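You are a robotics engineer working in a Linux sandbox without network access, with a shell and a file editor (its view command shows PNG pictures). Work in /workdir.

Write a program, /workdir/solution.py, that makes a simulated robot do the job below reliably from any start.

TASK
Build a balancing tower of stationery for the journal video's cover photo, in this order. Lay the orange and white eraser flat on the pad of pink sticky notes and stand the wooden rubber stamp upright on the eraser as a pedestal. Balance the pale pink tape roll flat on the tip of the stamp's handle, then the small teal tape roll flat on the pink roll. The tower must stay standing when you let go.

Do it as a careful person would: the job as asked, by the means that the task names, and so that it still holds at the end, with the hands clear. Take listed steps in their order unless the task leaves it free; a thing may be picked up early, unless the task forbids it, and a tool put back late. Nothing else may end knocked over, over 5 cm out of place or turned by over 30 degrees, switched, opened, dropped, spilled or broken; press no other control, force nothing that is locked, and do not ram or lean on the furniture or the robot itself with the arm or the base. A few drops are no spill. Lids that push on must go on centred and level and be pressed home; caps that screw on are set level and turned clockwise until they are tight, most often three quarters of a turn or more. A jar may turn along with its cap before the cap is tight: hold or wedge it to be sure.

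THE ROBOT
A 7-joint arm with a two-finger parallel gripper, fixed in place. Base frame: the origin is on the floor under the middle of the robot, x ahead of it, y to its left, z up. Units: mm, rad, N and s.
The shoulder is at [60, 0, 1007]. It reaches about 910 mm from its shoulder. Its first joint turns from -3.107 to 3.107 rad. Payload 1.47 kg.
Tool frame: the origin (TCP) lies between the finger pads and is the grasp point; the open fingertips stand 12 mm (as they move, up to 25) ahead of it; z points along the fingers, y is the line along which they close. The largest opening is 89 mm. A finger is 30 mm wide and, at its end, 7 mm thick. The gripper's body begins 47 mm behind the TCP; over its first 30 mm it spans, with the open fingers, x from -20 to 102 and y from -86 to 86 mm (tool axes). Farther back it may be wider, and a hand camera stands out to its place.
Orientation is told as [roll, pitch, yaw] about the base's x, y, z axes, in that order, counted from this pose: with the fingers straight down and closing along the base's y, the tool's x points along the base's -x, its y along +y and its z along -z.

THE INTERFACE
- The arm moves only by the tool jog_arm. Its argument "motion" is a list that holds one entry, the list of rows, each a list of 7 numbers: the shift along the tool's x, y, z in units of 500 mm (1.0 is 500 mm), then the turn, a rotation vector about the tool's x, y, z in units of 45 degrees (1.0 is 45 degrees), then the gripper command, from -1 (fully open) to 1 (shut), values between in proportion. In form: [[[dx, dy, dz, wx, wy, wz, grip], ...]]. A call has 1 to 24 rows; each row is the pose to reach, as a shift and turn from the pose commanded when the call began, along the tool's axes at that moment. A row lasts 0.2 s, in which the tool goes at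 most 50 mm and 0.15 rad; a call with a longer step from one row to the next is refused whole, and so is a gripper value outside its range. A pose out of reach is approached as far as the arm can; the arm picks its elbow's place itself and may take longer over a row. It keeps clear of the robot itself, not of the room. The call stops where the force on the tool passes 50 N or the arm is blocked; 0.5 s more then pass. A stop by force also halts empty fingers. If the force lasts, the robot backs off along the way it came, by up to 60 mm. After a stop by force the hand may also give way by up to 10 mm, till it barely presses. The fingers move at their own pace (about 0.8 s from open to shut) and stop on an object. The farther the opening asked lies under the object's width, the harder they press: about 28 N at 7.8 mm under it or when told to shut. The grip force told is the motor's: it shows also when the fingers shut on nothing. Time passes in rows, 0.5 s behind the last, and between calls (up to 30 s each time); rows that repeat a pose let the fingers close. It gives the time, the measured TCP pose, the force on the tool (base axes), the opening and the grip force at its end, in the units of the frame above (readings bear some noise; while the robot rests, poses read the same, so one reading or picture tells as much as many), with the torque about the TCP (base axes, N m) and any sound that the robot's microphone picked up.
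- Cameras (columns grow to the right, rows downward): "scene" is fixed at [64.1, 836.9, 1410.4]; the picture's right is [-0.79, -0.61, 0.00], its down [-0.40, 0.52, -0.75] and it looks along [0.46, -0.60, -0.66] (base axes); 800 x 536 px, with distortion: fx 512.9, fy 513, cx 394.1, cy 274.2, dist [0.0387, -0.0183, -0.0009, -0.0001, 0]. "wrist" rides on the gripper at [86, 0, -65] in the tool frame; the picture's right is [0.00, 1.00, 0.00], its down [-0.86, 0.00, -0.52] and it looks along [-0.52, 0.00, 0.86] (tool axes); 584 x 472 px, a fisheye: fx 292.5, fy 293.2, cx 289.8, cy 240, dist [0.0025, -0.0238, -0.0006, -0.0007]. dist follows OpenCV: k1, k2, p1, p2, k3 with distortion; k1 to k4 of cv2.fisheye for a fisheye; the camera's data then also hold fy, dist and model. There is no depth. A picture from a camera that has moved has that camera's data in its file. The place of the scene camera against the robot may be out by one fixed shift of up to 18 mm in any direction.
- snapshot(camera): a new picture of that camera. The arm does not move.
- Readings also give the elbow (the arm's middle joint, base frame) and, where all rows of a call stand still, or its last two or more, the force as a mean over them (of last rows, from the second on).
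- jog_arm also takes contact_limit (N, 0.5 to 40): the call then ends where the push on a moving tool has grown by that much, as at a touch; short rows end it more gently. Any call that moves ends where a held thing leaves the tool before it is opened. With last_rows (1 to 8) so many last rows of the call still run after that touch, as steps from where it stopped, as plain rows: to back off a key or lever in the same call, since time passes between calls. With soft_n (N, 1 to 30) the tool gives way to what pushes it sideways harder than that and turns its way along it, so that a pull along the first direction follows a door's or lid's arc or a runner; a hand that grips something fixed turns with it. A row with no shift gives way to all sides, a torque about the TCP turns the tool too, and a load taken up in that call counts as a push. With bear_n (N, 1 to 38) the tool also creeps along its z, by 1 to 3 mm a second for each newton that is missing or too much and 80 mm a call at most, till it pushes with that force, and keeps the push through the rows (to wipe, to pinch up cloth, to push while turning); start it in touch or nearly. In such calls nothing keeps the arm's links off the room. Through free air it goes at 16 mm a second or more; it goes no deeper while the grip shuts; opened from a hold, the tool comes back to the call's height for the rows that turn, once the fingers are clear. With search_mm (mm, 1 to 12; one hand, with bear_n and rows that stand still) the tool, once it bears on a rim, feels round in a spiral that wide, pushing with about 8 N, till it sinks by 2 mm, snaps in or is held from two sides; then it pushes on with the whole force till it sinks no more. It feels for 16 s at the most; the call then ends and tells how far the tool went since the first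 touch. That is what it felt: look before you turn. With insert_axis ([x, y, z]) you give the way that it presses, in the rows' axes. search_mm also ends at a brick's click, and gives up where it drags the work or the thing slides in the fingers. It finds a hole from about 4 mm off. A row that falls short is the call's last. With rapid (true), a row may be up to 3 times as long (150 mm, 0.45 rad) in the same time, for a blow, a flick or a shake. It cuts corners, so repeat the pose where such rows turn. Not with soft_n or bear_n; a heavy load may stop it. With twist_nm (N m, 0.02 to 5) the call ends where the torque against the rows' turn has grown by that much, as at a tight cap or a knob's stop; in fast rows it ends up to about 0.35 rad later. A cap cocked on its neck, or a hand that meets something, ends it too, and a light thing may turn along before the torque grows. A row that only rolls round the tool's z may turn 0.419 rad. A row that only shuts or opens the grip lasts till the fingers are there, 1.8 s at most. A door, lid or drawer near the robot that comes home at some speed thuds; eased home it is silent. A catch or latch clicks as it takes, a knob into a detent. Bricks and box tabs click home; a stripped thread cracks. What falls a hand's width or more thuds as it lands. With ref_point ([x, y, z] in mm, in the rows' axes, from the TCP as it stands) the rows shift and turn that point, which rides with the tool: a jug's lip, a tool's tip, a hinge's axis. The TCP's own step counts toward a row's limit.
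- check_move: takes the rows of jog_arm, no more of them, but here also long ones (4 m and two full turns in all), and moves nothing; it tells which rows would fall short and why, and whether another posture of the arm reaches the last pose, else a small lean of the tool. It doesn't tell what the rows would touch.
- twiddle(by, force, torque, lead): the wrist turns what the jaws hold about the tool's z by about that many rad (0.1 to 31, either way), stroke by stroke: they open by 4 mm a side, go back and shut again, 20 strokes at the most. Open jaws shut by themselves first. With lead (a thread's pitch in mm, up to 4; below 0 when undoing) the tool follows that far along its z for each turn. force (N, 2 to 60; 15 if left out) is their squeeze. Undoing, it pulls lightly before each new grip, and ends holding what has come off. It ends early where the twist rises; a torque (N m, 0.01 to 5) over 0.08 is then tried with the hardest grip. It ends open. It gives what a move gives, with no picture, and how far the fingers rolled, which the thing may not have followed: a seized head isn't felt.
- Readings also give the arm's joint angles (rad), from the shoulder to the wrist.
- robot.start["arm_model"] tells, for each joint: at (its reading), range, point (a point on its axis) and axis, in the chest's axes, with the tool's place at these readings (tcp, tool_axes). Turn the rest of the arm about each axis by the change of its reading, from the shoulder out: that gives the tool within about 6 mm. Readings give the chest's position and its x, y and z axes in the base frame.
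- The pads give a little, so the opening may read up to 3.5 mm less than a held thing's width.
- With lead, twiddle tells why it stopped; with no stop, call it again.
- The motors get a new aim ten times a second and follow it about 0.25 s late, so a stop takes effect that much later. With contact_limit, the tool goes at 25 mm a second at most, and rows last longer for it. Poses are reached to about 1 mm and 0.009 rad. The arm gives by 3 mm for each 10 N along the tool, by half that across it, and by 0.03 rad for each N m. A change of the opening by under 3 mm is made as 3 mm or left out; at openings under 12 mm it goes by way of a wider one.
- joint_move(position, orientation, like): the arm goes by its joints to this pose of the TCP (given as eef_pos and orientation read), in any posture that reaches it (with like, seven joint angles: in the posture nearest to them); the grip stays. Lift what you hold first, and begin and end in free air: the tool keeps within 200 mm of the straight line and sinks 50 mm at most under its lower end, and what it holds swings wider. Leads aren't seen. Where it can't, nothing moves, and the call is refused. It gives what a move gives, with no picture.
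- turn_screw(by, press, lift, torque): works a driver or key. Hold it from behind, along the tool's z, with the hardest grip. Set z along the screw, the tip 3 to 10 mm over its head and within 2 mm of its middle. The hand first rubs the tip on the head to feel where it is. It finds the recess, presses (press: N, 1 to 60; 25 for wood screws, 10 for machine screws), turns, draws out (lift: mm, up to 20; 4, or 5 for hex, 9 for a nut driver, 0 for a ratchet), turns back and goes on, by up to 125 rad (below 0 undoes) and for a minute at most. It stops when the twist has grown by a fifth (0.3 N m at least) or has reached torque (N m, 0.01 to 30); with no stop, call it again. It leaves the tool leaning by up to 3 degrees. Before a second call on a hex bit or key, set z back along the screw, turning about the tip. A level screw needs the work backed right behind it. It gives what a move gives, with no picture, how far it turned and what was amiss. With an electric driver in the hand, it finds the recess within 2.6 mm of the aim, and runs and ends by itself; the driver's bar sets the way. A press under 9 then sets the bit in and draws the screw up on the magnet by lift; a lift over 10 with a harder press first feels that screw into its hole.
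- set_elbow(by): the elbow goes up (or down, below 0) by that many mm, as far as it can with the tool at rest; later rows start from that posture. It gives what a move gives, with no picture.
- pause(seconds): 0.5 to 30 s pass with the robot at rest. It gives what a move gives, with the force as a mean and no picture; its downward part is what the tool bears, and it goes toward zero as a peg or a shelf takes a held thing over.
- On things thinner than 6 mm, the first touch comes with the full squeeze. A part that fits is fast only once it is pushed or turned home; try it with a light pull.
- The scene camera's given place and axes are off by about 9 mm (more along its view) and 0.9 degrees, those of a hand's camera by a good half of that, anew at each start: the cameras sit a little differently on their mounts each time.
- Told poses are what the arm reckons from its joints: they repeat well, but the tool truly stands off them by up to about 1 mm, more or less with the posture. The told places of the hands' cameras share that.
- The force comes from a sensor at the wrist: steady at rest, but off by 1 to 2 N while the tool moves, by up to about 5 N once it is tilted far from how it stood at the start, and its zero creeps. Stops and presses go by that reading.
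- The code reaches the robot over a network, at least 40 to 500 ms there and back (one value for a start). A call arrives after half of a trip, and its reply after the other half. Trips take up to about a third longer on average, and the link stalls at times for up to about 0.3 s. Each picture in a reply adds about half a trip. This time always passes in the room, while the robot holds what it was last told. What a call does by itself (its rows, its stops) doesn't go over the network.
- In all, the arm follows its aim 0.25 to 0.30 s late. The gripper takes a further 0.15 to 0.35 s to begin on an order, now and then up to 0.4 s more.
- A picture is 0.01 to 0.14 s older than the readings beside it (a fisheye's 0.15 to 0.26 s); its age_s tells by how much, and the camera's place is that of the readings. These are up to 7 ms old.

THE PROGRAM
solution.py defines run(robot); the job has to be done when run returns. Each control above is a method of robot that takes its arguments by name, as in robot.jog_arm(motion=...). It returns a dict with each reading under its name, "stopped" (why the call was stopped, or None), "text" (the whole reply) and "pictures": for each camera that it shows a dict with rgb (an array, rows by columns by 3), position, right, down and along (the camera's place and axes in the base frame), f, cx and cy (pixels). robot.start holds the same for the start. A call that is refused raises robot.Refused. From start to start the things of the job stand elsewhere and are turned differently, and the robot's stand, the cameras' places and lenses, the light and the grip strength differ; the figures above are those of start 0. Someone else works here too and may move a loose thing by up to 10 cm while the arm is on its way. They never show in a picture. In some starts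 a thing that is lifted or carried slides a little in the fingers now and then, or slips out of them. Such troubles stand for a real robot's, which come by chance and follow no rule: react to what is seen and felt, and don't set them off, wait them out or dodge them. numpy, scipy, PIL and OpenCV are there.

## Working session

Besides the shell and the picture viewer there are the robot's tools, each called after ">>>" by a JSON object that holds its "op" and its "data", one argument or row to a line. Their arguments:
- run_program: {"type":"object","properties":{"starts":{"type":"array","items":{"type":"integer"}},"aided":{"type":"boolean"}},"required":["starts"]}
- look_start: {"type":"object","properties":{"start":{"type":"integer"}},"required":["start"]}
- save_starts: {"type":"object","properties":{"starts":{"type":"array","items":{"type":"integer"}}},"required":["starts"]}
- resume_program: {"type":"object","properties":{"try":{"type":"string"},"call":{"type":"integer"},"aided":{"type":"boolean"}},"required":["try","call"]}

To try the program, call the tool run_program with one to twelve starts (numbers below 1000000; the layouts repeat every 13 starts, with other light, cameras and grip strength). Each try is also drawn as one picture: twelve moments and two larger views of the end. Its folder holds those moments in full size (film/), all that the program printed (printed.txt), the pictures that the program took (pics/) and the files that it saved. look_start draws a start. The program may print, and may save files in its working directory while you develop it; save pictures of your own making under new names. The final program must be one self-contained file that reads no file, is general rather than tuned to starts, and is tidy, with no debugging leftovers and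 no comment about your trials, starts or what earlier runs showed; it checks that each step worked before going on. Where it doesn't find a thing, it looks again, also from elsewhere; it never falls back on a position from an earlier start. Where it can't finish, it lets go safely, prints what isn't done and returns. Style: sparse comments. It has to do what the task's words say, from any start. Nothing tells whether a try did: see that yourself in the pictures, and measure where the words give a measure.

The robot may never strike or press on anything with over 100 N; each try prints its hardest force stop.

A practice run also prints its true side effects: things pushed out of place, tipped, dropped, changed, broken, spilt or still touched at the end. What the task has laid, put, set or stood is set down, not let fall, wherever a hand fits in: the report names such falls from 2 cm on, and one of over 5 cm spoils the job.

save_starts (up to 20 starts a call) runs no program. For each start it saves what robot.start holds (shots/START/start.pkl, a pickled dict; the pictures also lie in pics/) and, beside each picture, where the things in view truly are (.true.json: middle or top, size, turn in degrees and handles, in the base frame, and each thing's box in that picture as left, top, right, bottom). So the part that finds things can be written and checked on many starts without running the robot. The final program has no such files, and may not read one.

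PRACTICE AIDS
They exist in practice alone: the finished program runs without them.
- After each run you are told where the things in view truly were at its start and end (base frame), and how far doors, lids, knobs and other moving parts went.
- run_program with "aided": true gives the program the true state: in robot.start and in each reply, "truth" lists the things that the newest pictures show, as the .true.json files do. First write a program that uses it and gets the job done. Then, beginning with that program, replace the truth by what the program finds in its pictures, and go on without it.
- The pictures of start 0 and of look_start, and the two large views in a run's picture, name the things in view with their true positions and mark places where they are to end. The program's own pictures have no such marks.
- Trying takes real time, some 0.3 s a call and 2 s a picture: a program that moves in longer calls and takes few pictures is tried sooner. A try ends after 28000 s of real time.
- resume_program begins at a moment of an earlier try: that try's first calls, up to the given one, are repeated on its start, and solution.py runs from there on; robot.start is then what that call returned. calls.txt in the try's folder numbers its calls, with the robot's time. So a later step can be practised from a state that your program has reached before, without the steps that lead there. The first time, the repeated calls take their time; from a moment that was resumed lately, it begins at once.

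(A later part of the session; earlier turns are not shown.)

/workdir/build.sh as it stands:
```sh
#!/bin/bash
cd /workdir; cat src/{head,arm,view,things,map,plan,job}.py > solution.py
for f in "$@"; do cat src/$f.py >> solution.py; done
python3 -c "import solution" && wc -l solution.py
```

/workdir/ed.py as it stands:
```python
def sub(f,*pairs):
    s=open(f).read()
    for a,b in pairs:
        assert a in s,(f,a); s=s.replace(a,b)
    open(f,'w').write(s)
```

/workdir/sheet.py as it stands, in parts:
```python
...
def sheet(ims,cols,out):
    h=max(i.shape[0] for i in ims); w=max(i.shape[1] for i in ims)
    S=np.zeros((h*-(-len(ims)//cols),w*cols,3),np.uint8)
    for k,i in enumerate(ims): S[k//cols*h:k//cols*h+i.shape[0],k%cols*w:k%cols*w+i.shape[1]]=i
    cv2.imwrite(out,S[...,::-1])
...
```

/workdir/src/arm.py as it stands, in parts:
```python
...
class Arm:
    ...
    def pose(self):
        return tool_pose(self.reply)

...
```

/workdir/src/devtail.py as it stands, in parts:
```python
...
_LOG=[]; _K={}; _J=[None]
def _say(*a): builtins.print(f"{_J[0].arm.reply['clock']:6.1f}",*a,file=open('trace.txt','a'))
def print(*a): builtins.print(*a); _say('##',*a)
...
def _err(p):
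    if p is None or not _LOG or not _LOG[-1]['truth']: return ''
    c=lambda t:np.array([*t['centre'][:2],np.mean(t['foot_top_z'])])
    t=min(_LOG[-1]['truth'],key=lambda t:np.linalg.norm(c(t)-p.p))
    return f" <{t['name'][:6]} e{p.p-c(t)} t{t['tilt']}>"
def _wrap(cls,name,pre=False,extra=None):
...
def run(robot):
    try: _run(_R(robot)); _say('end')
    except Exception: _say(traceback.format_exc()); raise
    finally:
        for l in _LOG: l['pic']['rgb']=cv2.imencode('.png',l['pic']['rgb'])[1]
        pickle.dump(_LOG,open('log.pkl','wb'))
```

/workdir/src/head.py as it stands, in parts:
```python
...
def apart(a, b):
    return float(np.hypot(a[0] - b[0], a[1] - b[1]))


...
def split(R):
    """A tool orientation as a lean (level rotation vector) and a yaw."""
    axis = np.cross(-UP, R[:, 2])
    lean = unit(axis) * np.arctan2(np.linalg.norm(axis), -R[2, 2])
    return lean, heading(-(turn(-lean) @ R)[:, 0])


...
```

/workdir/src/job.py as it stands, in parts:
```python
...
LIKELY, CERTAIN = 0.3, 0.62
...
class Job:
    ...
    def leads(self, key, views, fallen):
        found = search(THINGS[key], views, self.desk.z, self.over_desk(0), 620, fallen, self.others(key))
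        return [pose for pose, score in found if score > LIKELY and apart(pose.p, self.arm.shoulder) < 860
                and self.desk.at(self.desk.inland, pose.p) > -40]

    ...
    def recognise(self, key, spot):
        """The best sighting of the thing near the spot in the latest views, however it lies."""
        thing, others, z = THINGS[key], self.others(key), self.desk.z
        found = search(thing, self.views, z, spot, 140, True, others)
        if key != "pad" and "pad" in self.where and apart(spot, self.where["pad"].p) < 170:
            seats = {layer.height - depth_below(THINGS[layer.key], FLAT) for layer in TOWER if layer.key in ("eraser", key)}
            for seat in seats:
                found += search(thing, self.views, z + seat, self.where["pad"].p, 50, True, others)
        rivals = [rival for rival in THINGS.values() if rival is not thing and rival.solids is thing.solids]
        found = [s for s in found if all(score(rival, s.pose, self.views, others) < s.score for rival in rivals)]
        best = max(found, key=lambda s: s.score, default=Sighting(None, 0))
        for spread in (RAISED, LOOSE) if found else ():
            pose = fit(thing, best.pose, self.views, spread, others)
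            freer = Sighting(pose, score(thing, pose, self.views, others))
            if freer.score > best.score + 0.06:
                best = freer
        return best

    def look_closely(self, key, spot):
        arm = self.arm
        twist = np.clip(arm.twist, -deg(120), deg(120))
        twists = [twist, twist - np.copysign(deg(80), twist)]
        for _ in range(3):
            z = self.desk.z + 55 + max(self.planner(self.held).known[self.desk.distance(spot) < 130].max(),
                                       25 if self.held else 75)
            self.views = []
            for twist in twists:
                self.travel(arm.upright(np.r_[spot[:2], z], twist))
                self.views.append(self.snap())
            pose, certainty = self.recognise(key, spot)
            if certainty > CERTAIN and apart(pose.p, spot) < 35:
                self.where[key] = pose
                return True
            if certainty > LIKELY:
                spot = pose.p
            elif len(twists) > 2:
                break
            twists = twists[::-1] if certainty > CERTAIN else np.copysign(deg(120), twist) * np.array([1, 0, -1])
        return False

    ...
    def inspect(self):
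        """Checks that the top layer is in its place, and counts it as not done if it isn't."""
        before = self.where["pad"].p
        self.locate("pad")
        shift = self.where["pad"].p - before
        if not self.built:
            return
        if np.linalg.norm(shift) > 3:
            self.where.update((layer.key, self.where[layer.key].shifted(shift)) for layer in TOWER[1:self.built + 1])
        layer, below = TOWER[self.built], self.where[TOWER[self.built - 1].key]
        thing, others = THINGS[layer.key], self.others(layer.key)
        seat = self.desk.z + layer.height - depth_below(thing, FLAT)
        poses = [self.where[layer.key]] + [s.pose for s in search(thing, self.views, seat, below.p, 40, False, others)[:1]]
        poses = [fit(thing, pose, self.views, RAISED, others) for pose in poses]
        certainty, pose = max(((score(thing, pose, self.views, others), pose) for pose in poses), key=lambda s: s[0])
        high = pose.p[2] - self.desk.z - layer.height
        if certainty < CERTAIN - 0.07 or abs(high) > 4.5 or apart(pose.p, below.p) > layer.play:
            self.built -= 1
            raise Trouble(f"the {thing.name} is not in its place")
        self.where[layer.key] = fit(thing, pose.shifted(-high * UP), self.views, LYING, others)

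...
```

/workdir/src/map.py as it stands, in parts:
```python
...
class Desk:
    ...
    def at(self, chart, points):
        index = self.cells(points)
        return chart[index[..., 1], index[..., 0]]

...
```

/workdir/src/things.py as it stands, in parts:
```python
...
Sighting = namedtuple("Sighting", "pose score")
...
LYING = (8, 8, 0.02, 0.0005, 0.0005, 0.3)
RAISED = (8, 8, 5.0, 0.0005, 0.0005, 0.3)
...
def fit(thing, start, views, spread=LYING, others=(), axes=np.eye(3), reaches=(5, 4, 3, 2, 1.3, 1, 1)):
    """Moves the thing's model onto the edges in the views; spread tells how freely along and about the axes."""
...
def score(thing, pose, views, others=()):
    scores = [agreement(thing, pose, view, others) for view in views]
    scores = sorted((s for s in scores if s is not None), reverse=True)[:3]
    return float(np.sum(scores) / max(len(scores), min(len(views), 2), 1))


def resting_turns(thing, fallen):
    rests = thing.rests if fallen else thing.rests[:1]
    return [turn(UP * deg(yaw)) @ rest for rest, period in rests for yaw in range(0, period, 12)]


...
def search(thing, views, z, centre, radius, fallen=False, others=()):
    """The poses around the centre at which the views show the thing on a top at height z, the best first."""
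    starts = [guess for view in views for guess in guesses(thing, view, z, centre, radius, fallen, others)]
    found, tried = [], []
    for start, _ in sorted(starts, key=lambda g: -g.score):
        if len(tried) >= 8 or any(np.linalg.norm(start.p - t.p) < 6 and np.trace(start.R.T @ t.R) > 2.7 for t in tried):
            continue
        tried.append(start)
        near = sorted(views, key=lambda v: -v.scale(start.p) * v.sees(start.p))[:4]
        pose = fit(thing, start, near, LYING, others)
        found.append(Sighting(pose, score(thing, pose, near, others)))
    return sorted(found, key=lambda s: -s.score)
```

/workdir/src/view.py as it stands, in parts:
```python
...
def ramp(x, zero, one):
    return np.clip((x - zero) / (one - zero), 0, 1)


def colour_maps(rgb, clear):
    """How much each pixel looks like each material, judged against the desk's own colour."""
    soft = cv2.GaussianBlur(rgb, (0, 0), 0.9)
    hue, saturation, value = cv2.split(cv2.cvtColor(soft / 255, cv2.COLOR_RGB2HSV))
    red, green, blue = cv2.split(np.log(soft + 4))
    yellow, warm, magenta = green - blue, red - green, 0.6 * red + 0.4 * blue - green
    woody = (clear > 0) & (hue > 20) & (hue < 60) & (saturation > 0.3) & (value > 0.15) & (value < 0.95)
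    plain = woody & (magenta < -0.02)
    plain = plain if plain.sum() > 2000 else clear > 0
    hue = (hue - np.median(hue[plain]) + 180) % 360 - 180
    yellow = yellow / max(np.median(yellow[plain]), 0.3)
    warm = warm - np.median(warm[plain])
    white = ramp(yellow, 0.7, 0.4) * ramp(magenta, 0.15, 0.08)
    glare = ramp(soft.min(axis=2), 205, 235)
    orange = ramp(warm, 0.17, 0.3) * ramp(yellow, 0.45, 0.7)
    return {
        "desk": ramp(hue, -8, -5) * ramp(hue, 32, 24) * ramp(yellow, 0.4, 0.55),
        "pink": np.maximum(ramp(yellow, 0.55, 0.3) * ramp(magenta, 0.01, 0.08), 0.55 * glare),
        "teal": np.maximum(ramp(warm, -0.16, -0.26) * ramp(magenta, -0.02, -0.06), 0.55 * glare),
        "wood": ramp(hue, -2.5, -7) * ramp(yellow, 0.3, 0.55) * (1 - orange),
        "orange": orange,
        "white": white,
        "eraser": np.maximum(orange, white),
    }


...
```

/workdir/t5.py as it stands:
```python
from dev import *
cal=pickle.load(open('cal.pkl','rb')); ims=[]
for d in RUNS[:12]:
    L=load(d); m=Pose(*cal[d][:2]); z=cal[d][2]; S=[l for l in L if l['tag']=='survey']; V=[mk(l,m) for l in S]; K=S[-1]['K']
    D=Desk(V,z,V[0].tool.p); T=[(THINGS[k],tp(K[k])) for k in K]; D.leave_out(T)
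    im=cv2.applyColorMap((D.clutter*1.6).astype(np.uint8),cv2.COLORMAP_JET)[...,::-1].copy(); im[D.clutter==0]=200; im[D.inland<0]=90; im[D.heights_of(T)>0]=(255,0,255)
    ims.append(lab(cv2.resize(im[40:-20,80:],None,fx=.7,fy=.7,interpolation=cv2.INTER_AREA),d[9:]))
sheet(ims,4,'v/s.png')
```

View /workdir/v/s.png

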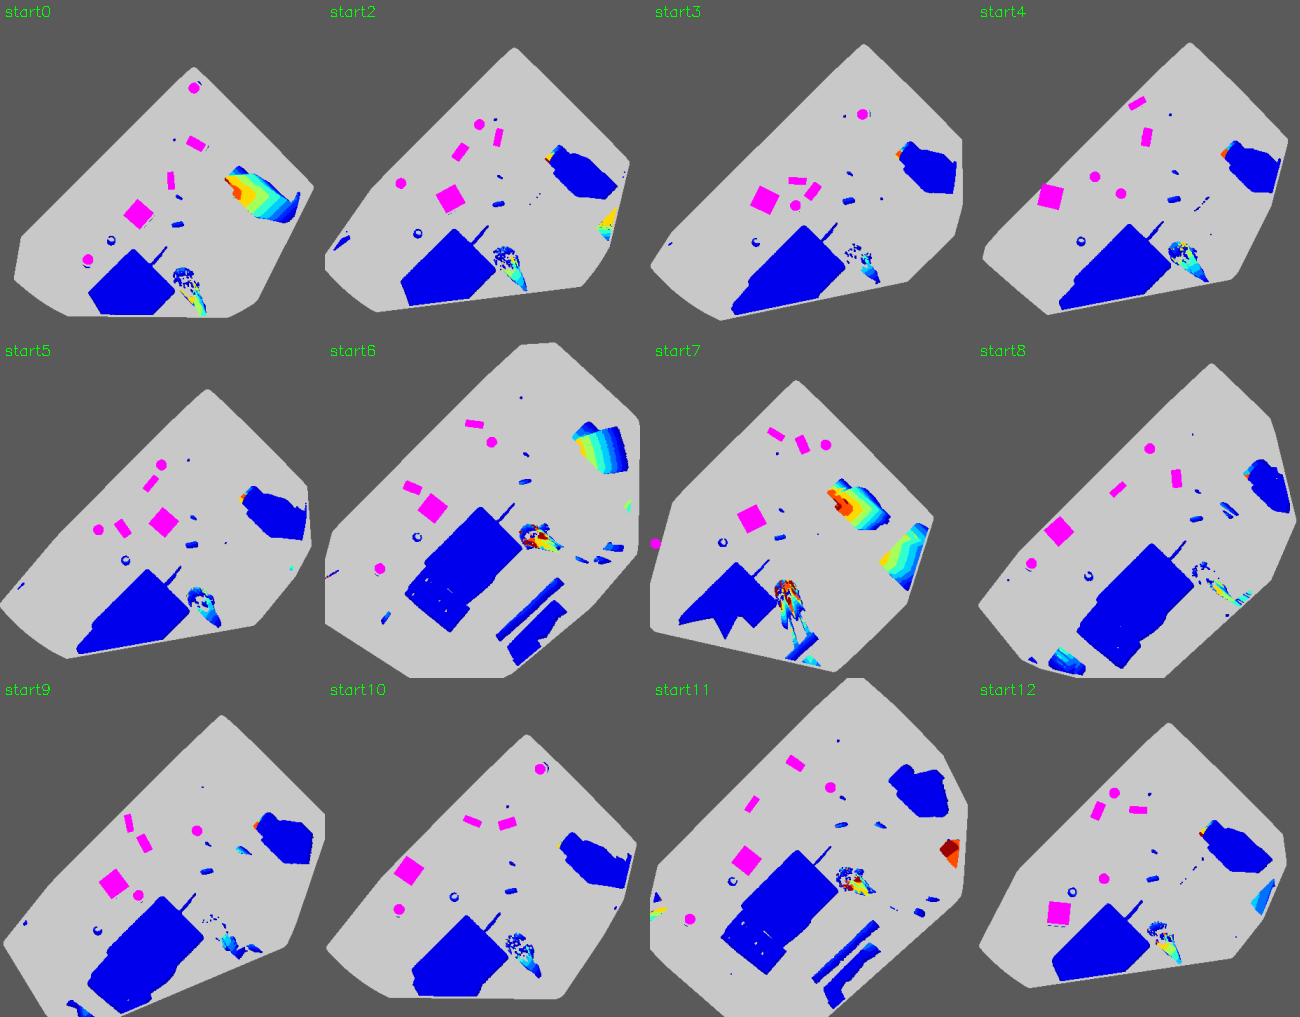

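```bash
cd /workdir && python3 - <<'E'
from ed import sub
sub('src/view.py',('''        "white": white,
''','''        "white": white * ramp(warm, -0.1, -0.2),
'''))
sub('src/job.py',('''score > LIKELY and apart(pose.p, self.arm.shoulder) < 860
                and self.desk.at(self.desk.inland, pose.p) > -40]''','''score > LIKELY and 250 < apart(pose.p, self.arm.shoulder) < 860
                and self.desk.at(self.desk.inland, pose.p) > -150]'''))
sub('t5.py',("fx=.7,fy=.7","fx=.45,fy=.45"),("sheet(ims,4","sheet(ims,6"))
E
python3 t5.py; ./build.sh devtail
```

```text
1356 solution.py
```

View /workdir/v/s.png

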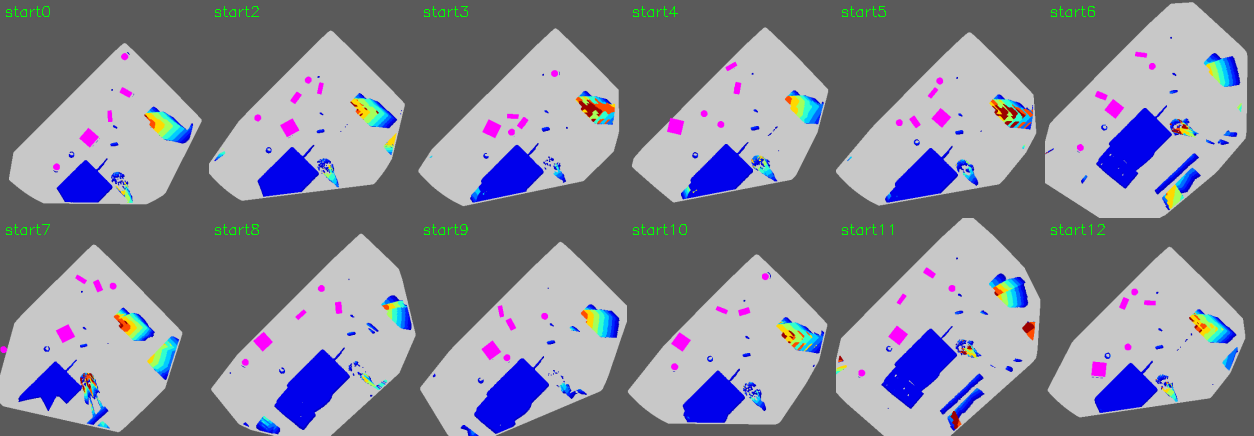

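>>> {"op": "run_program", "data": {
  "starts": [2,7],
  "aided": true
}}

```text
start 2: the program crashed; ended at 53 s after 24 calls; force stops 0; side effects: none; picture: runs/005_start2/film.png
truly, at the start (base frame, mm): eraser middle [611.0, 287.0, 756.0], turned -78.0 degrees; sticky notes middle [441.0, 506.0, 755.0], turned 61.0 degrees; rubber stamp middle [476.0, 339.0, 789.0], turned -54.0 degrees; washi tape roll middle [544.0, 241.0, 757.0], turned -56.0 degrees; washi tape roll middle [263.0, 451.0, 757.0], turned 163.0 degrees
truly, at the end (base frame, mm): eraser middle [611.0, 287.0, 756.0], turned -78.0 degrees; sticky notes middle [441.0, 506.0, 755.0], turned 61.0 degrees; rubber stamp middle [476.0, 339.0, 789.0], turned -54.0 degrees; washi tape roll middle [544.0, 241.0, 757.0], turned -56.0 degrees; washi tape roll middle [263.0, 451.0, 757.0], turned 163.0 degrees; pencil middle [679.0, 467.0, 754.0], turned 33.0 degrees; thermal printer design dial middle [835.0, 408.0, 807.0], turned to -0.0 degrees (shut -45.0, open 45.0); purple pen cap middle [610.0, 523.0, 755.0], turned 77.0 degrees; print key middle [853.0, 387.0, 802.0], slid to -0.0 (shut 0.0, open 2.0); thermal printer power switch middle [865.0, 372.0, 805.0], slid to 0.0 (shut 0.0, open 10.0); thermal printer middle [864.0, 398.0, 778.0], turned -45.0 degrees; purple-ink brush pen middle [521.0, 651.0, 761.0], turned 44.0 degrees
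truly, parts that move: thermal printer design dial turns from -45 (shut) to 45 (open) degrees: -0 at the start, -0 to -0 on the way, -0 at the end; print key slides from 0 (shut) to 2 (open) mm: -0 at the start, -0 to -0 on the way, -0 at the end; thermal printer power switch slides from 0 (shut) to 10 (open) mm: 0 at the start, 0 to 0 on the way, 0 at the end; thermal printer lid turns from 0 (shut) to 105 (open) degrees: -0 at the start, -0 to -0 on the way, -0 at the end; october page turns from 0 (shut) to 178 (open) degrees: -0 at the start, -0 to -0 on the way, -0 at the end
Traceback (most recent call last):
  File "solution.py", line 1352, in run
    try: _run(_R(robot)); _say('end')
         ~~~~^^^^^^^^^^^
  File "solution.py", line 1288, in run
    job.build()
    ~~~~~~~~~^^
  File "solution.py", line 1265, in build
    self.advance()
    ~~~~~~~~~~~~^^
  File "solution.py", line 1250, in advance
    self.locate(key)
    ~~~~~~~~~~~^^^^^
  File "solution.py", line 1060, in locate
    if key in self.where and self.look_closely(key, self.where[key].p):
                             ~~~~~~~~~~~~~~~~~^^^^^^^^^^^^^^^^^^^^^^^^
  File "solution.py", line 1047, in look_closely
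    pose, certainty = self.recognise(key, spot)
                      ~~~~~~~~~~~~~~^^^^^^^^^^^
  File "solution.py", line 1319, in g
    if not pre or extra: _say(name,*map(_f,a),'->',_f(r),extra(self,*a) if extra else '',f'[{time.process_time()-t:.1f}s]')
                                                   ~~^^^
  File "solution.py", line 1303, in _f
    if isinstance(p,Sighting): return f"{_f(p.pose)} s{p.score:.2f}"+_err(p.pose)
                                                                     ~~~~^^^^^^^^
  File "solution.py", line 1311, in _err
    t=min(_LOG[-1]['truth'],key=lambda t:np.linalg.norm(c(t)-p.p))
  File "solution.py", line 1311, in <lambda>
    t=min(_LOG[-1]['truth'],key=lambda t:np.linalg.norm(c(t)-p.p))
                                                        ~^^^
  File "solution.py", line 1310, in <lambda>
    c=lambda t:np.array([*t['centre'][:2],np.mean(t['foot_top_z'])])
                                                  ~^^^^^^^^^^^^^^
KeyError: 'foot_top_z'

start 7: the program crashed; ended at 51 s after 24 calls; force stops 0; side effects: none; picture: runs/005_start7/film.png
truly, at the start (base frame, mm): eraser middle [527.0, 14.0, 756.0], turned -149.0 degrees; sticky notes middle [441.0, 316.0, 755.0], turned 62.0 degrees; rubber stamp middle [622.0, 52.0, 789.0], turned -113.0 degrees; washi tape roll middle [705.0, 52.0, 757.0], turned -127.0 degrees; washi tape roll middle [98.0, 405.0, 757.0], turned 51.0 degrees; washi tape roll middle [340.0, 395.0, 757.0], turned -45.0 degrees; magenta gel pen cap middle [534.0, 539.0, 885.0], turned 112.0 degrees; black fineliner cap middle [558.0, 529.0, 879.0], turned 109.0 degrees; purple pen cap middle [539.0, 381.0, 755.0], turned 77.0 degrees; purple-ink brush pen middle [450.0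, 509.0, 761.0], turned 44.0 degrees; pink highlighter cap middle [523.0, 573.0, 866.0], turned 122.0 degrees; blue fineliner cap middle [583.0, 538.0, 879.0], turned 127.0 degrees; magenta gel pen middle [540.0, 546.0, 827.0], turned 112.0 degrees; grey fineliner cap middle [535.0, 602.0, 879.0], turned -145.0 degrees; black fineliner middle [558.0, 538.0, 824.0], turned 109.0 degrees; pencil middle [608.0, 326.0, 754.0], turned 33.0 degrees
truly, at the end (base frame, mm): eraser middle [527.0, 14.0, 756.0], turned -149.0 degrees; sticky notes middle [441.0, 316.0, 755.0], turned 62.0 degrees; rubber stamp middle [622.0, 52.0, 789.0], turned -113.0 degrees; washi tape roll middle [705.0, 52.0, 757.0], turned -127.0 degrees; pencil middle [608.0, 326.0, 754.0], turned 33.0 degrees; thermal printer power switch middle [795.0, 231.0, 805.0], slid to 0.0 (shut 0.0, open 10.0); print key middle [783.0, 246.0, 802.0], slid to -0.0 (shut 0.0, open 2.0); thermal printer design dial middle [764.0, 267.0, 807.0], turned to -0.0 degrees (shut -45.0, open 45.0); purple pen cap middle [539.0, 381.0, 755.0], turned 77.0 degrees; thermal printer middle [793.0, 256.0, 778.0], turned -45.0 degrees; thermal printer lid middle [834.0, 297.0, 805.0], turned to -0.0 degrees (shut 0.0, open 105.0); washi tape roll middle [340.0, 395.0, 757.0], turned -45.0 degrees
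truly, parts that move: thermal printer design dial turns from -45 (shut) to 45 (open) degrees: -0 at the start, -0 to -0 on the way, -0 at the end; print key slides from 0 (shut) to 2 (open) mm: -0 at the start, -0 to -0 on the way, -0 at the end; thermal printer power switch slides from 0 (shut) to 10 (open) mm: 0 at the start, 0 to 0 on the way, 0 at the end; october page turns from 0 (shut) to 178 (open) degrees: -0 at the start, -0 to -0 on the way, -0 at the end; blank page turns from 0 (shut) to 178 (open) degrees: -0 at the start, -0 to -0 on the way, -0 at the end; tracker page fold turns from 0 (shut) to 60 (open) degrees: 0 at the start, 0 to 0 on the way, 0 at the end; tracker page fold turns from 0 (shut) to 60 (open) degrees: -0.6 at the start, -0.6 to -0.6 on the way, -0.6 at the end; tracker page turns from 0 (shut) to 124 (open) degrees: -0.3 at the start, -0.3 to -0.3 on the way, -0.3 at the end
Traceback (most recent call last):
  File "solution.py", line 1352, in run
    try: _run(_R(robot)); _say('end')
         ~~~~^^^^^^^^^^^
  File "solution.py", line 1288, in run
    job.build()
    ~~~~~~~~~^^
  File "solution.py", line 1265, in build
    self.advance()
    ~~~~~~~~~~~~^^
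  File "solution.py", line 1250, in advance
    self.locate(key)
    ~~~~~~~~~~~^^^^^
  File "solution.py", line 1060, in locate
    if key in self.where and self.look_closely(key, self.where[key].p):
                             ~~~~~~~~~~~~~~~~~^^^^^^^^^^^^^^^^^^^^^^^^
  File "solution.py", line 1047, in look_closely
    pose, certainty = self.recognise(key, spot)
                      ~~~~~~~~~~~~~~^^^^^^^^^^^
  File "solution.py", line 1319, in g
    if not pre or extra: _say(name,*map(_f,a),'->',_f(r),extra(self,*a) if extra else '',f'[{time.process_time()-t:.1f}s]')
                                                   ~~^^^
  File "solution.py", line 1303, in _f
    if isinstance(p,Sighting): return f"{_f(p.pose)} s{p.score:.2f}"+_err(p.pose)
                                                                     ~~~~^^^^^^^^
  File "solution.py", line 1311, in _err
    t=min(_LOG[-1]['truth'],key=lambda t:np.linalg.norm(c(t)-p.p))
  File "solution.py", line 1311, in <lambda>
    t=min(_LOG[-1]['truth'],key=lambda t:np.linalg.norm(c(t)-p.p))
                                                        ~^^^
  File "solution.py", line 1310, in <lambda>
    c=lambda t:np.array([*t['centre'][:2],np.mean(t['foot_top_z'])])
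                                                  ~^^^^^^^^^^^^^^
KeyError: 'foot_top_z'
```

```bash
cd /workdir && python3 - <<'E'
from ed import sub
sub('src/devtail.py',("np.mean(t['foot_top_z'])","np.mean(t.get('foot_top_z',t['centre'][2]))"),("t{t['tilt']}","t{t.get('tilt')}"),("t=min(_LOG[-1]['truth'],","t=min([t for t in _LOG[-1]['truth'] if 'centre' in t],"),("_say(traceback.format_exc()); raise","_say(traceback.format_exc()); builtins.print('CRASH',traceback.format_exc()[-500:])"))
E
./build.sh devtail
```

```text
1356 solution.py
```

>>> {"op": "run_program", "data": {
  "starts": [2],
  "aided": true
}}

```text
start 2: the program ran to its end; ended at 290 s after 178 calls; force stops 0; side effects: none; picture: runs/006_start2/film.png
truly, at the start (base frame, mm): eraser middle [611.0, 287.0, 756.0], turned -78.0 degrees; sticky notes middle [441.0, 506.0, 755.0], turned 61.0 degrees; rubber stamp middle [476.0, 339.0, 789.0], turned -54.0 degrees; washi tape roll middle [544.0, 241.0, 757.0], turned -56.0 degrees; washi tape roll middle [263.0, 451.0, 757.0], turned 163.0 degrees
truly, at the end (base frame, mm): eraser middle [442.0, 508.0, 766.0], turned -119.0 degrees; sticky notes middle [441.0, 506.0, 755.0], turned 61.0 degrees; rubber stamp middle [442.0, 508.0, 811.0], turned -119.0 degrees; washi tape roll middle [442.0, 508.0, 850.0], turned -21.0 degrees; washi tape roll middle [442.0, 508.0, 865.0], turned 159.0 degrees; magenta gel pen cap middle [604.0, 680.0, 885.0], turned 112.0 degrees; black fineliner cap middle [629.0, 671.0, 879.0], turned 109.0 degrees; pink highlighter cap middle [594.0, 714.0, 866.0], turned 122.0 degrees; purple-ink brush pen middle [521.0, 651.0, 761.0], turned 44.0 degrees; blue fineliner cap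 middle [653.0, 680.0, 879.0], turned 127.0 degrees; purple pen cap middle [610.0, 523.0, 755.0], turned 77.0 degrees; washi tape roll middle [325.0, 622.0, 757.0], turned -45.0 degrees; magenta gel pen middle [611.0, 687.0, 827.0], turned 112.0 degrees; grey fineliner cap middle [606.0, 744.0, 879.0], turned -145.0 degrees; black fineliner middle [629.0, 680.0, 824.0], turned 109.0 degrees; pink highlighter middle [603.0, 713.0, 818.0], turned 122.0 degrees
truly, parts that move: thermal printer design dial turns from -45 (shut) to 45 (open) degrees: -0 at the start, -0 to -0 on the way, -0 at the end; print key slides from 0 (shut) to 2 (open) mm: -0 at the start, -0 to -0 on the way, -0 at the end; thermal printer power switch slides from 0 (shut) to 10 (open) mm: 0 at the start, 0 to 0 on the way, 0 at the end; thermal printer lid turns from 0 (shut) to 105 (open) degrees: -0 at the start, -0 to -0 on the way, -0 at the end; october page turns from 0 (shut) to 178 (open) degrees: -0 at the start, -0 to -0 on the way, -0 at the end; blank page turns from 0 (shut) to 178 (open) degrees: -0 at the start, -0 to -0 on the way, -0 at the end; tracker page turns from 0 (shut) to 124 (open) degrees: -0.3 at the start, -0.3 to -0.3 on the way, -0.3 at the end; tracker page fold turns from 0 (shut) to 60 (open) degrees: 0 at the start, 0 to 0 on the way, 0 at the end
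Beginning the step anew: the held thing slipped out of the fingers.
Beginning the step anew: the held thing slipped out of the fingers.
The tower stands.
```

```bash
cd /workdir && cat runs/006_start2/trace.txt
```

```text
   0.0 > sweep 758.9
   0.0 > unwind 758.9 160
  35.1 survey -> None z749.7 pad[441.  506.7] eraser[610.6 287.2] stamp[475.6 339. ] pink[543.5 241.3] teal[262.4 451.3] [13.5s]
  52.8 recognise eraser [610.6 287.2 755.8] -> [610.6 287.3 755.8] y-78 t0.0 s0.96 <eraser e[-0.4  0.3 -0.2] t0>  [0.4s]
  52.8 grasp [610.6 287.3 755.8] y-78 t0.0  -> G([ 0.   0.  21.5] y180 t0.0 w22 o44)  [0.0s]
  52.8 > pick eraser G([ 0.   0.  21.5] y180 t0.0 w22 o44)
  58.5 unmoved eraser v12 -> True d[ 0.4 -0.3 -0. ] n71 sh0.98 ag0.99 <eraser e[-0.4  0.3 -0.2] t0> [0.1s]
  61.9 unmoved eraser v13 -> True d[ 0.6 -0.5 -0. ] n66 sh0.94 ag0.90 <eraser e[-0.4  0.3 -0.2] t0> [0.1s]
  64.5 > stack
  67.4 ## Beginning the step anew: the held thing slipped out of the fingers.
  78.8 recognise eraser [538.6 432.4 782.6] -> [563.  398.6 755.8] y-91 t0.0 s0.98 <eraser e[-0.  -0.4 -0.2] t0>  [0.6s]
  85.1 recognise eraser [563.  398.6 755.8] -> [562.9 398.6 755.8] y-91 t0.0 s0.96 <eraser e[-0.1 -0.4 -0.2] t0>  [0.4s]
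  85.1 grasp [562.9 398.6 755.8] y-91 t0.0  -> G([ 0.   0.  21.5] y180 t0.0 w22 o44)  [0.0s]
  85.1 > pick eraser G([ 0.   0.  21.5] y180 t0.0 w22 o44)
  89.3 unmoved eraser v19 -> True d[ 0.4  0.  -0. ] n71 sh0.99 ag0.99 <eraser e[-0.1 -0.4 -0.2] t0> [0.1s]
  92.9 unmoved eraser v20 -> True d[ 0.2 -0.3 -0. ] n66 sh0.96 ag0.95 <eraser e[-0.1 -0.4 -0.2] t0> [0.1s]
  94.9 > stack
  97.2 ## Beginning the step anew: the held thing slipped out of the fingers.
 109.0 recognise eraser [498.5 455.6 781.8] -> [529.7 429.2 755.8] y-100 t0.0 s0.96 <eraser e[-0.3  0.2 -0.2] t0>  [0.4s]
 115.1 recognise eraser [529.7 429.2 755.8] -> [529.8 428.9 755.8] y-100 t0.0 s0.97 <eraser e[-0.2 -0.1 -0.2] t0>  [0.4s]
 115.1 grasp [529.8 428.9 755.8] y-100 t0.0  -> G([ 0.   0.  21.5] y180 t0.0 w22 o44)  [0.0s]
 115.1 > pick eraser G([ 0.   0.  21.5] y180 t0.0 w22 o44)
 119.2 unmoved eraser v26 -> True d[ 0.2 -0.3 -0. ] n71 sh0.98 ag0.99 <eraser e[-0.2 -0.1 -0.2] t0> [0.1s]
 122.6 unmoved eraser v27 -> True d[ 0.2 -0.1 -0. ] n66 sh0.92 ag0.94 <eraser e[-0.2 -0.1 -0.2] t0> [0.1s]
 125.2 > stack
 128.4 follow_slide v29 -> None hold [-0.7  0.  21.8] y180 t0.0 now [0.  0.1 0.1] sh0.93 w21.9 <eraser e[-1.2 -1.1  0.4] t0> [0.1s]
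 128.4 unmoved pad v29 -> True d[-0.2 -0.9 -0. ] n77 sh1.00 ag0.98 <sticky e[-0.   0.7 -0.3] t0> [0.0s]
 134.7 lower [441.3 507.4 787.5] y61 t0.0 -> True at [-0.2  0.3  0.3] F[0.4, 0.1, 0.3] q[0.857, 0.766, 0.093, 1.463, -0.084, 0.918, -0.094] [0.0s]
 135.6 follow_slide v30 -> None hold [-0.7  0.  21.8] y180 t0.0 now [ 0.2  0.2 -0.1] sh0.92 w21.9 <eraser e[-1.2 -1.  -0. ] t0> [0.1s]
 148.0 recognise pad [441.  506.7 754.7] -> [440.6 506.4 754.7] y61 t0.0 s0.99 <sticky e[-0.4  0.4 -0.3] t0>  [0.3s]
 148.0 inspect -> None eraser s0.87 off[ 0.7  1.3 11. ] raised[-0.1 -0.1 -0.2] loose t6.6 s0.92 <eraser e[-0.7 -0.3 -0.3] t0> [0.6s]
 154.8 recognise stamp [475.6 339.  788.7] -> [474.6 338.4 788.7] y126 t0.0 s0.80 <rubber e[-1.4 -0.6 -0.3] t0>  [2.5s]
 154.8 grasp [474.6 338.4 788.7] y126 t0.0  -> G([ 0.  0. 35.] y-0 t0.0 w32 o54)  [0.0s]
 154.8 > pick stamp G([ 0.  0. 35.] y-0 t0.0 w32 o54)
 162.6 unmoved stamp v35 -> True d[1.7 0.1 0. ] n89 sh0.81 ag0.87 <rubber e[-1.4 -0.6 -0.3] t0> [0.1s]
 166.2 unmoved stamp v36 -> True d[ 1.7  0.2 -0. ] n101 sh0.69 ag0.76 <rubber e[-1.4 -0.6 -0.3] t0> [0.1s]
 168.2 > stack
 171.8 follow_slide v38 -> None hold [ 0.2  0.  34.5] y-0 t0.0 now [-0.7 -0.3  1. ] sh0.80 w31.3 <rubber e[-0.7 -0.2 -0.3] t0> [0.1s]
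 171.8 unmoved eraser v38 -> True d[ 0.2 -0.7 -0. ] n75 sh0.94 ag0.97 <eraser e[-0.7 -0.3 -0.3] t0> [0.0s]
 178.4 lower [441.3 507.5 845.2] y61 t0.0 -> True at [ 0.6 -0.  -0.1] F[0.2, 0.1, -0.3] q[0.923, 0.682, 0.003, 1.428, -0.002, 1.031, -0.131] [0.0s]
 179.2 follow_slide v39 -> None hold [ 0.2  0.  34.5] y-0 t0.0 now [-1.3 -0.2  1.3] sh0.65 w31.3 <rubber e[-0.  -0.3 -0.4] t0> [0.1s]
 189.4 recognise pad [440.6 506.4 754.7] -> [440.6 506.4 754.7] y61 t0.0 s0.99 <sticky e[-0.4  0.4 -0.3] t0>  [0.3s]
 189.4 inspect -> None stamp s0.70 off[ 0.1  0.  45. ] raised[ 0.2 -0.   0.6] loose t1.8 s0.73 <rubber e[-0.6 -0.3 -0.3] t0> [0.7s]
 196.9 recognise pink [543.5 241.3 757.2] -> [543.1 241.6 757.2] y-3 t0.0 s0.99 <washi  e[-0.9  0.6 -0.3] t0>  [0.5s]
 196.9 grasp [543.1 241.6 757.2] y-3 t0.0  -> G([ 0.   0.  19.3] y30 t0.0 w35 o57)  [0.5s]
 196.9 > pick pink G([ 0.   0.  19.3] y30 t0.0 w35 o57)
 201.0 unmoved pink v44 -> True d[-0.  -0.5 -0. ] n79 sh1.00 ag0.95 <washi  e[-0.9  0.6 -0.3] t0> [0.1s]
 204.6 unmoved pink v45 -> True d[ 0.2 -0.5 -0. ] n79 sh0.95 ag0.94 <washi  e[-0.9  0.6 -0.3] t0> [0.1s]
 207.2 > stack
 213.4 follow_slide v47 -> None hold [-0.6  0.  18.9] y30 t0.0 now [-0.6  0.1  0.6] sh0.79 w34.3 <washi  e[-0.7 -0.6 -0.5] t0> [0.1s]
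 213.4 unmoved stamp v47 -> True d[ 0.4 -0.3 -0. ] n81 sh0.69 ag0.72 <rubber e[-0.6 -0.3 -0.3] t0> [0.0s]
 220.4 lower [441.8 508.2 868.6] y57 t0.0 -> True at [-0.4 -0.5  0.3] F[0.3, 0.1, 0.3] q[0.953, 0.653, -0.038, 1.405, 0.03, 1.082, -0.089] [0.0s]
 221.2 follow_slide v48 -> None hold [-0.6  0.  18.9] y30 t0.0 now [-0.3  0.1  0.3] sh0.82 w34.3 <washi  e[-0.9 -0.6 -0.5] t0> [0.1s]
 231.2 recognise pad [440.6 506.4 754.7] -> [440.5 506.4 754.7] y61 t0.0 s0.98 <sticky e[-0.5  0.4 -0.3] t0>  [0.4s]
 231.2 inspect -> None pink s0.94 off[-0.5  0.  39. ] raised[0.1 0.1 0.4] loose t1.0 s0.94 <washi  e[-1.  -0.3 -0.3] t1> [0.8s]
 238.2 recognise teal [262.4 451.3 757.2] -> [262.5 451.  757.2] y0 t0.0 s0.98 <washi  e[-0.5  0.  -0.3] t0>  [0.3s]
 238.2 grasp [262.5 451.  757.2] y0 t0.0  -> G([ 0.   0.  19.3] y45 t0.0 w35 o57)  [0.1s]
 238.2 > pick teal G([ 0.   0.  19.3] y45 t0.0 w35 o57)
 242.8 unmoved teal v53 -> True d[-0.2 -0.5 -0. ] n79 sh0.89 ag0.94 <washi  e[-0.5  0.  -0.3] t0> [0.1s]
 246.3 unmoved teal v54 -> True d[-0.4 -0.6 -0. ] n79 sh0.85 ag0.92 <washi  e[-0.5  0.  -0.3] t0> [0.1s]
 248.7 > stack
 254.4 follow_slide v56 -> None hold [-0.4  0.  19.5] y45 t0.0 now [ 0.7  0.  -1. ] sh0.91 w34.8 <washi  e[ 0.1 -0.2 -1.1] t0> [0.1s]
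 254.4 unmoved pink v56 -> True d[ 0. -0. -0.] n59 sh0.98 ag0.96 <washi  e[-1.  -0.3 -0.3] t1> [0.0s]
 261.6 lower [441.3 508.  884.2] y41 t0.0 -> True at [ 0.1 -0.  -0. ] F[0.2, -0.2, 0.5] q[1.03, 0.644, -0.141, 1.382, 0.091, 1.119, 0.173] [0.0s]
 262.4 follow_slide v57 -> None hold [-0.4  0.  19.5] y45 t0.0 now [-0.1 -0.1  0. ] sh0.87 w34.8 <washi  e[-0.9 -0.3 -0.3] t0> [0.1s]
 272.6 recognise pad [440.5 506.4 754.7] -> [455.5 498.1 754.7] y61 t0.0 s0.42 <sticky e[14.5 -7.9 -0.3] t0>  [0.3s]
 287.0 recognise pad [455.5 498.1 754.7] -> [441.  506.6 754.7] y61 t0.0 s0.99 <sticky e[-0.   0.6 -0.3] t0>  [0.7s]
 287.0 inspect -> None teal s0.92 off[ 0.6  0.3 15. ] raised[-0.1 -0.   1. ] loose t0.6 s0.95 <washi  e[-0.4  0.1 -0.3] t0> [1.5s]
 287.0 ## The tower stands.
 290.1 end
```

View /workdir/runs/006_start2/film.png

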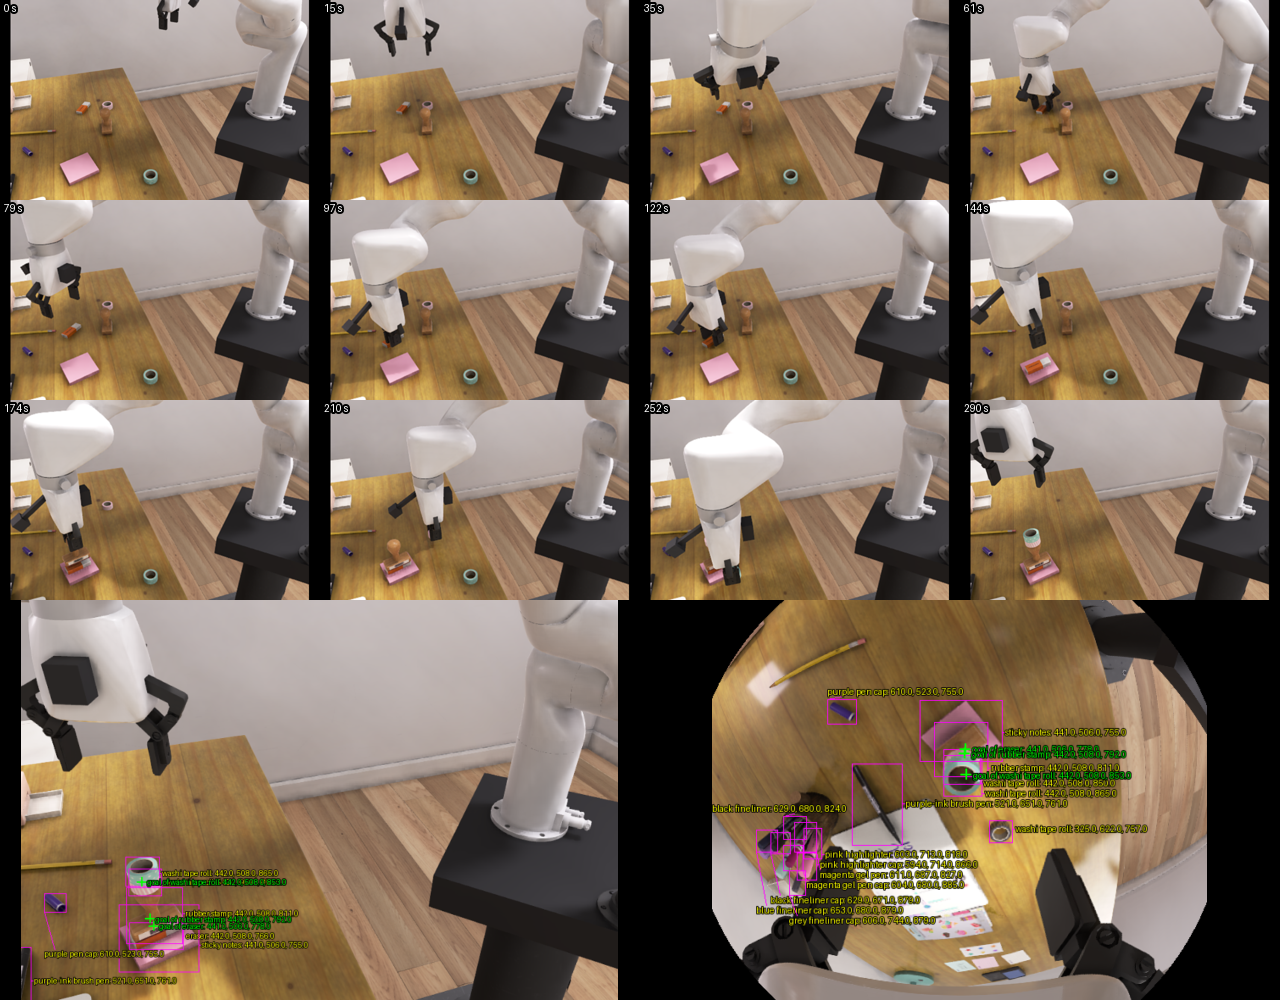

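```bash
cd /workdir && python3 - <<'E'
from ed import sub
sub('src/things.py',('''def resting_turns(''','''def sighting(thing, start, views, spread=LYING, others=()):
    pose = fit(thing, start, views, spread, others)
    return Sighting(pose, score(thing, pose, views, others))


def resting_turns('''),('''        pose = fit(thing, start, near, LYING, others)
        found.append(Sighting(pose, score(thing, pose, near, others)))
''','''        found.append(sighting(thing, start, near, LYING, others))
'''))
sub('src/job.py',('''        if key != "pad" and "pad" in self.where and apart(spot, self.where["pad"].p) < 170:
''','''        if key == "pad" and key in self.where:
            found.append(sighting(thing, self.where[key], self.views, LYING, others))
        elif "pad" in self.where and apart(spot, self.where["pad"].p) < 170:
'''),('''            pose = fit(thing, best.pose, self.views, spread, others)
            freer = Sighting(pose, score(thing, pose, self.views, others))
''','''            freer = sighting(thing, best.pose, self.views, spread, others)
'''),('''        poses = [fit(thing, pose, self.views, RAISED, others) for pose in poses]
        certainty, pose = max(((score(thing, pose, self.views, others), pose) for pose in poses), key=lambda s: s[0])
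''','''        pose, certainty = max((sighting(thing, pose, self.views, RAISED, others) for pose in poses), key=lambda s: s.score)
'''),("apart(pose.p, spot) < 35","apart(pose.p, spot) < 50"))
E
./build.sh devtail
cat > summ.py <<'E'
import sys,re,glob
for d in sorted(sum([glob.glob(f'runs/{a}*') for a in sys.argv[1:]],[])):
    T=open(d+'/trace.txt').read().splitlines(); print('==',d,T[-1][:60])
    for l in T:
        show='##' in l and 'stands' not in l or '> put' in l or '> mo' in l or '> make' in l or 'False' in l or 'Error' in l
        m=re.search(r'recognise.* s(\d\.\d+)',l); show|=bool(m and float(m[1])<(.72 if 'stamp' in l else .85))
        m=re.search(r'unmoved.* sh(\d\.\d+)',l); show|=bool(m and float(m[1])<.55)
        m=re.search(r'inspect -> None \w+ s(\d\.\d+)',l); show|=bool(m and float(m[1])<.67)
        m=re.search(r'<.* e\[(.*?)\] t(\d+)',l); show|=bool(m and (max(abs(float(x)) for x in m[1].split())>2.3 or 2<int(m[2])<178))
        m=re.search(r'lower.* at \[(.*?)\]',l); show|=bool(m and abs(float(m[1].split()[2]))>2.3)
        if show or (('> sweep' in l or '> unwind' in l) and float(l.split()[0])>1): print(re.sub(r' +',' ',re.sub(r'\[\d+\.\ds\]| q\[.*?\]','',l))[:190])
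E
```

```text
1360 solution.py
```

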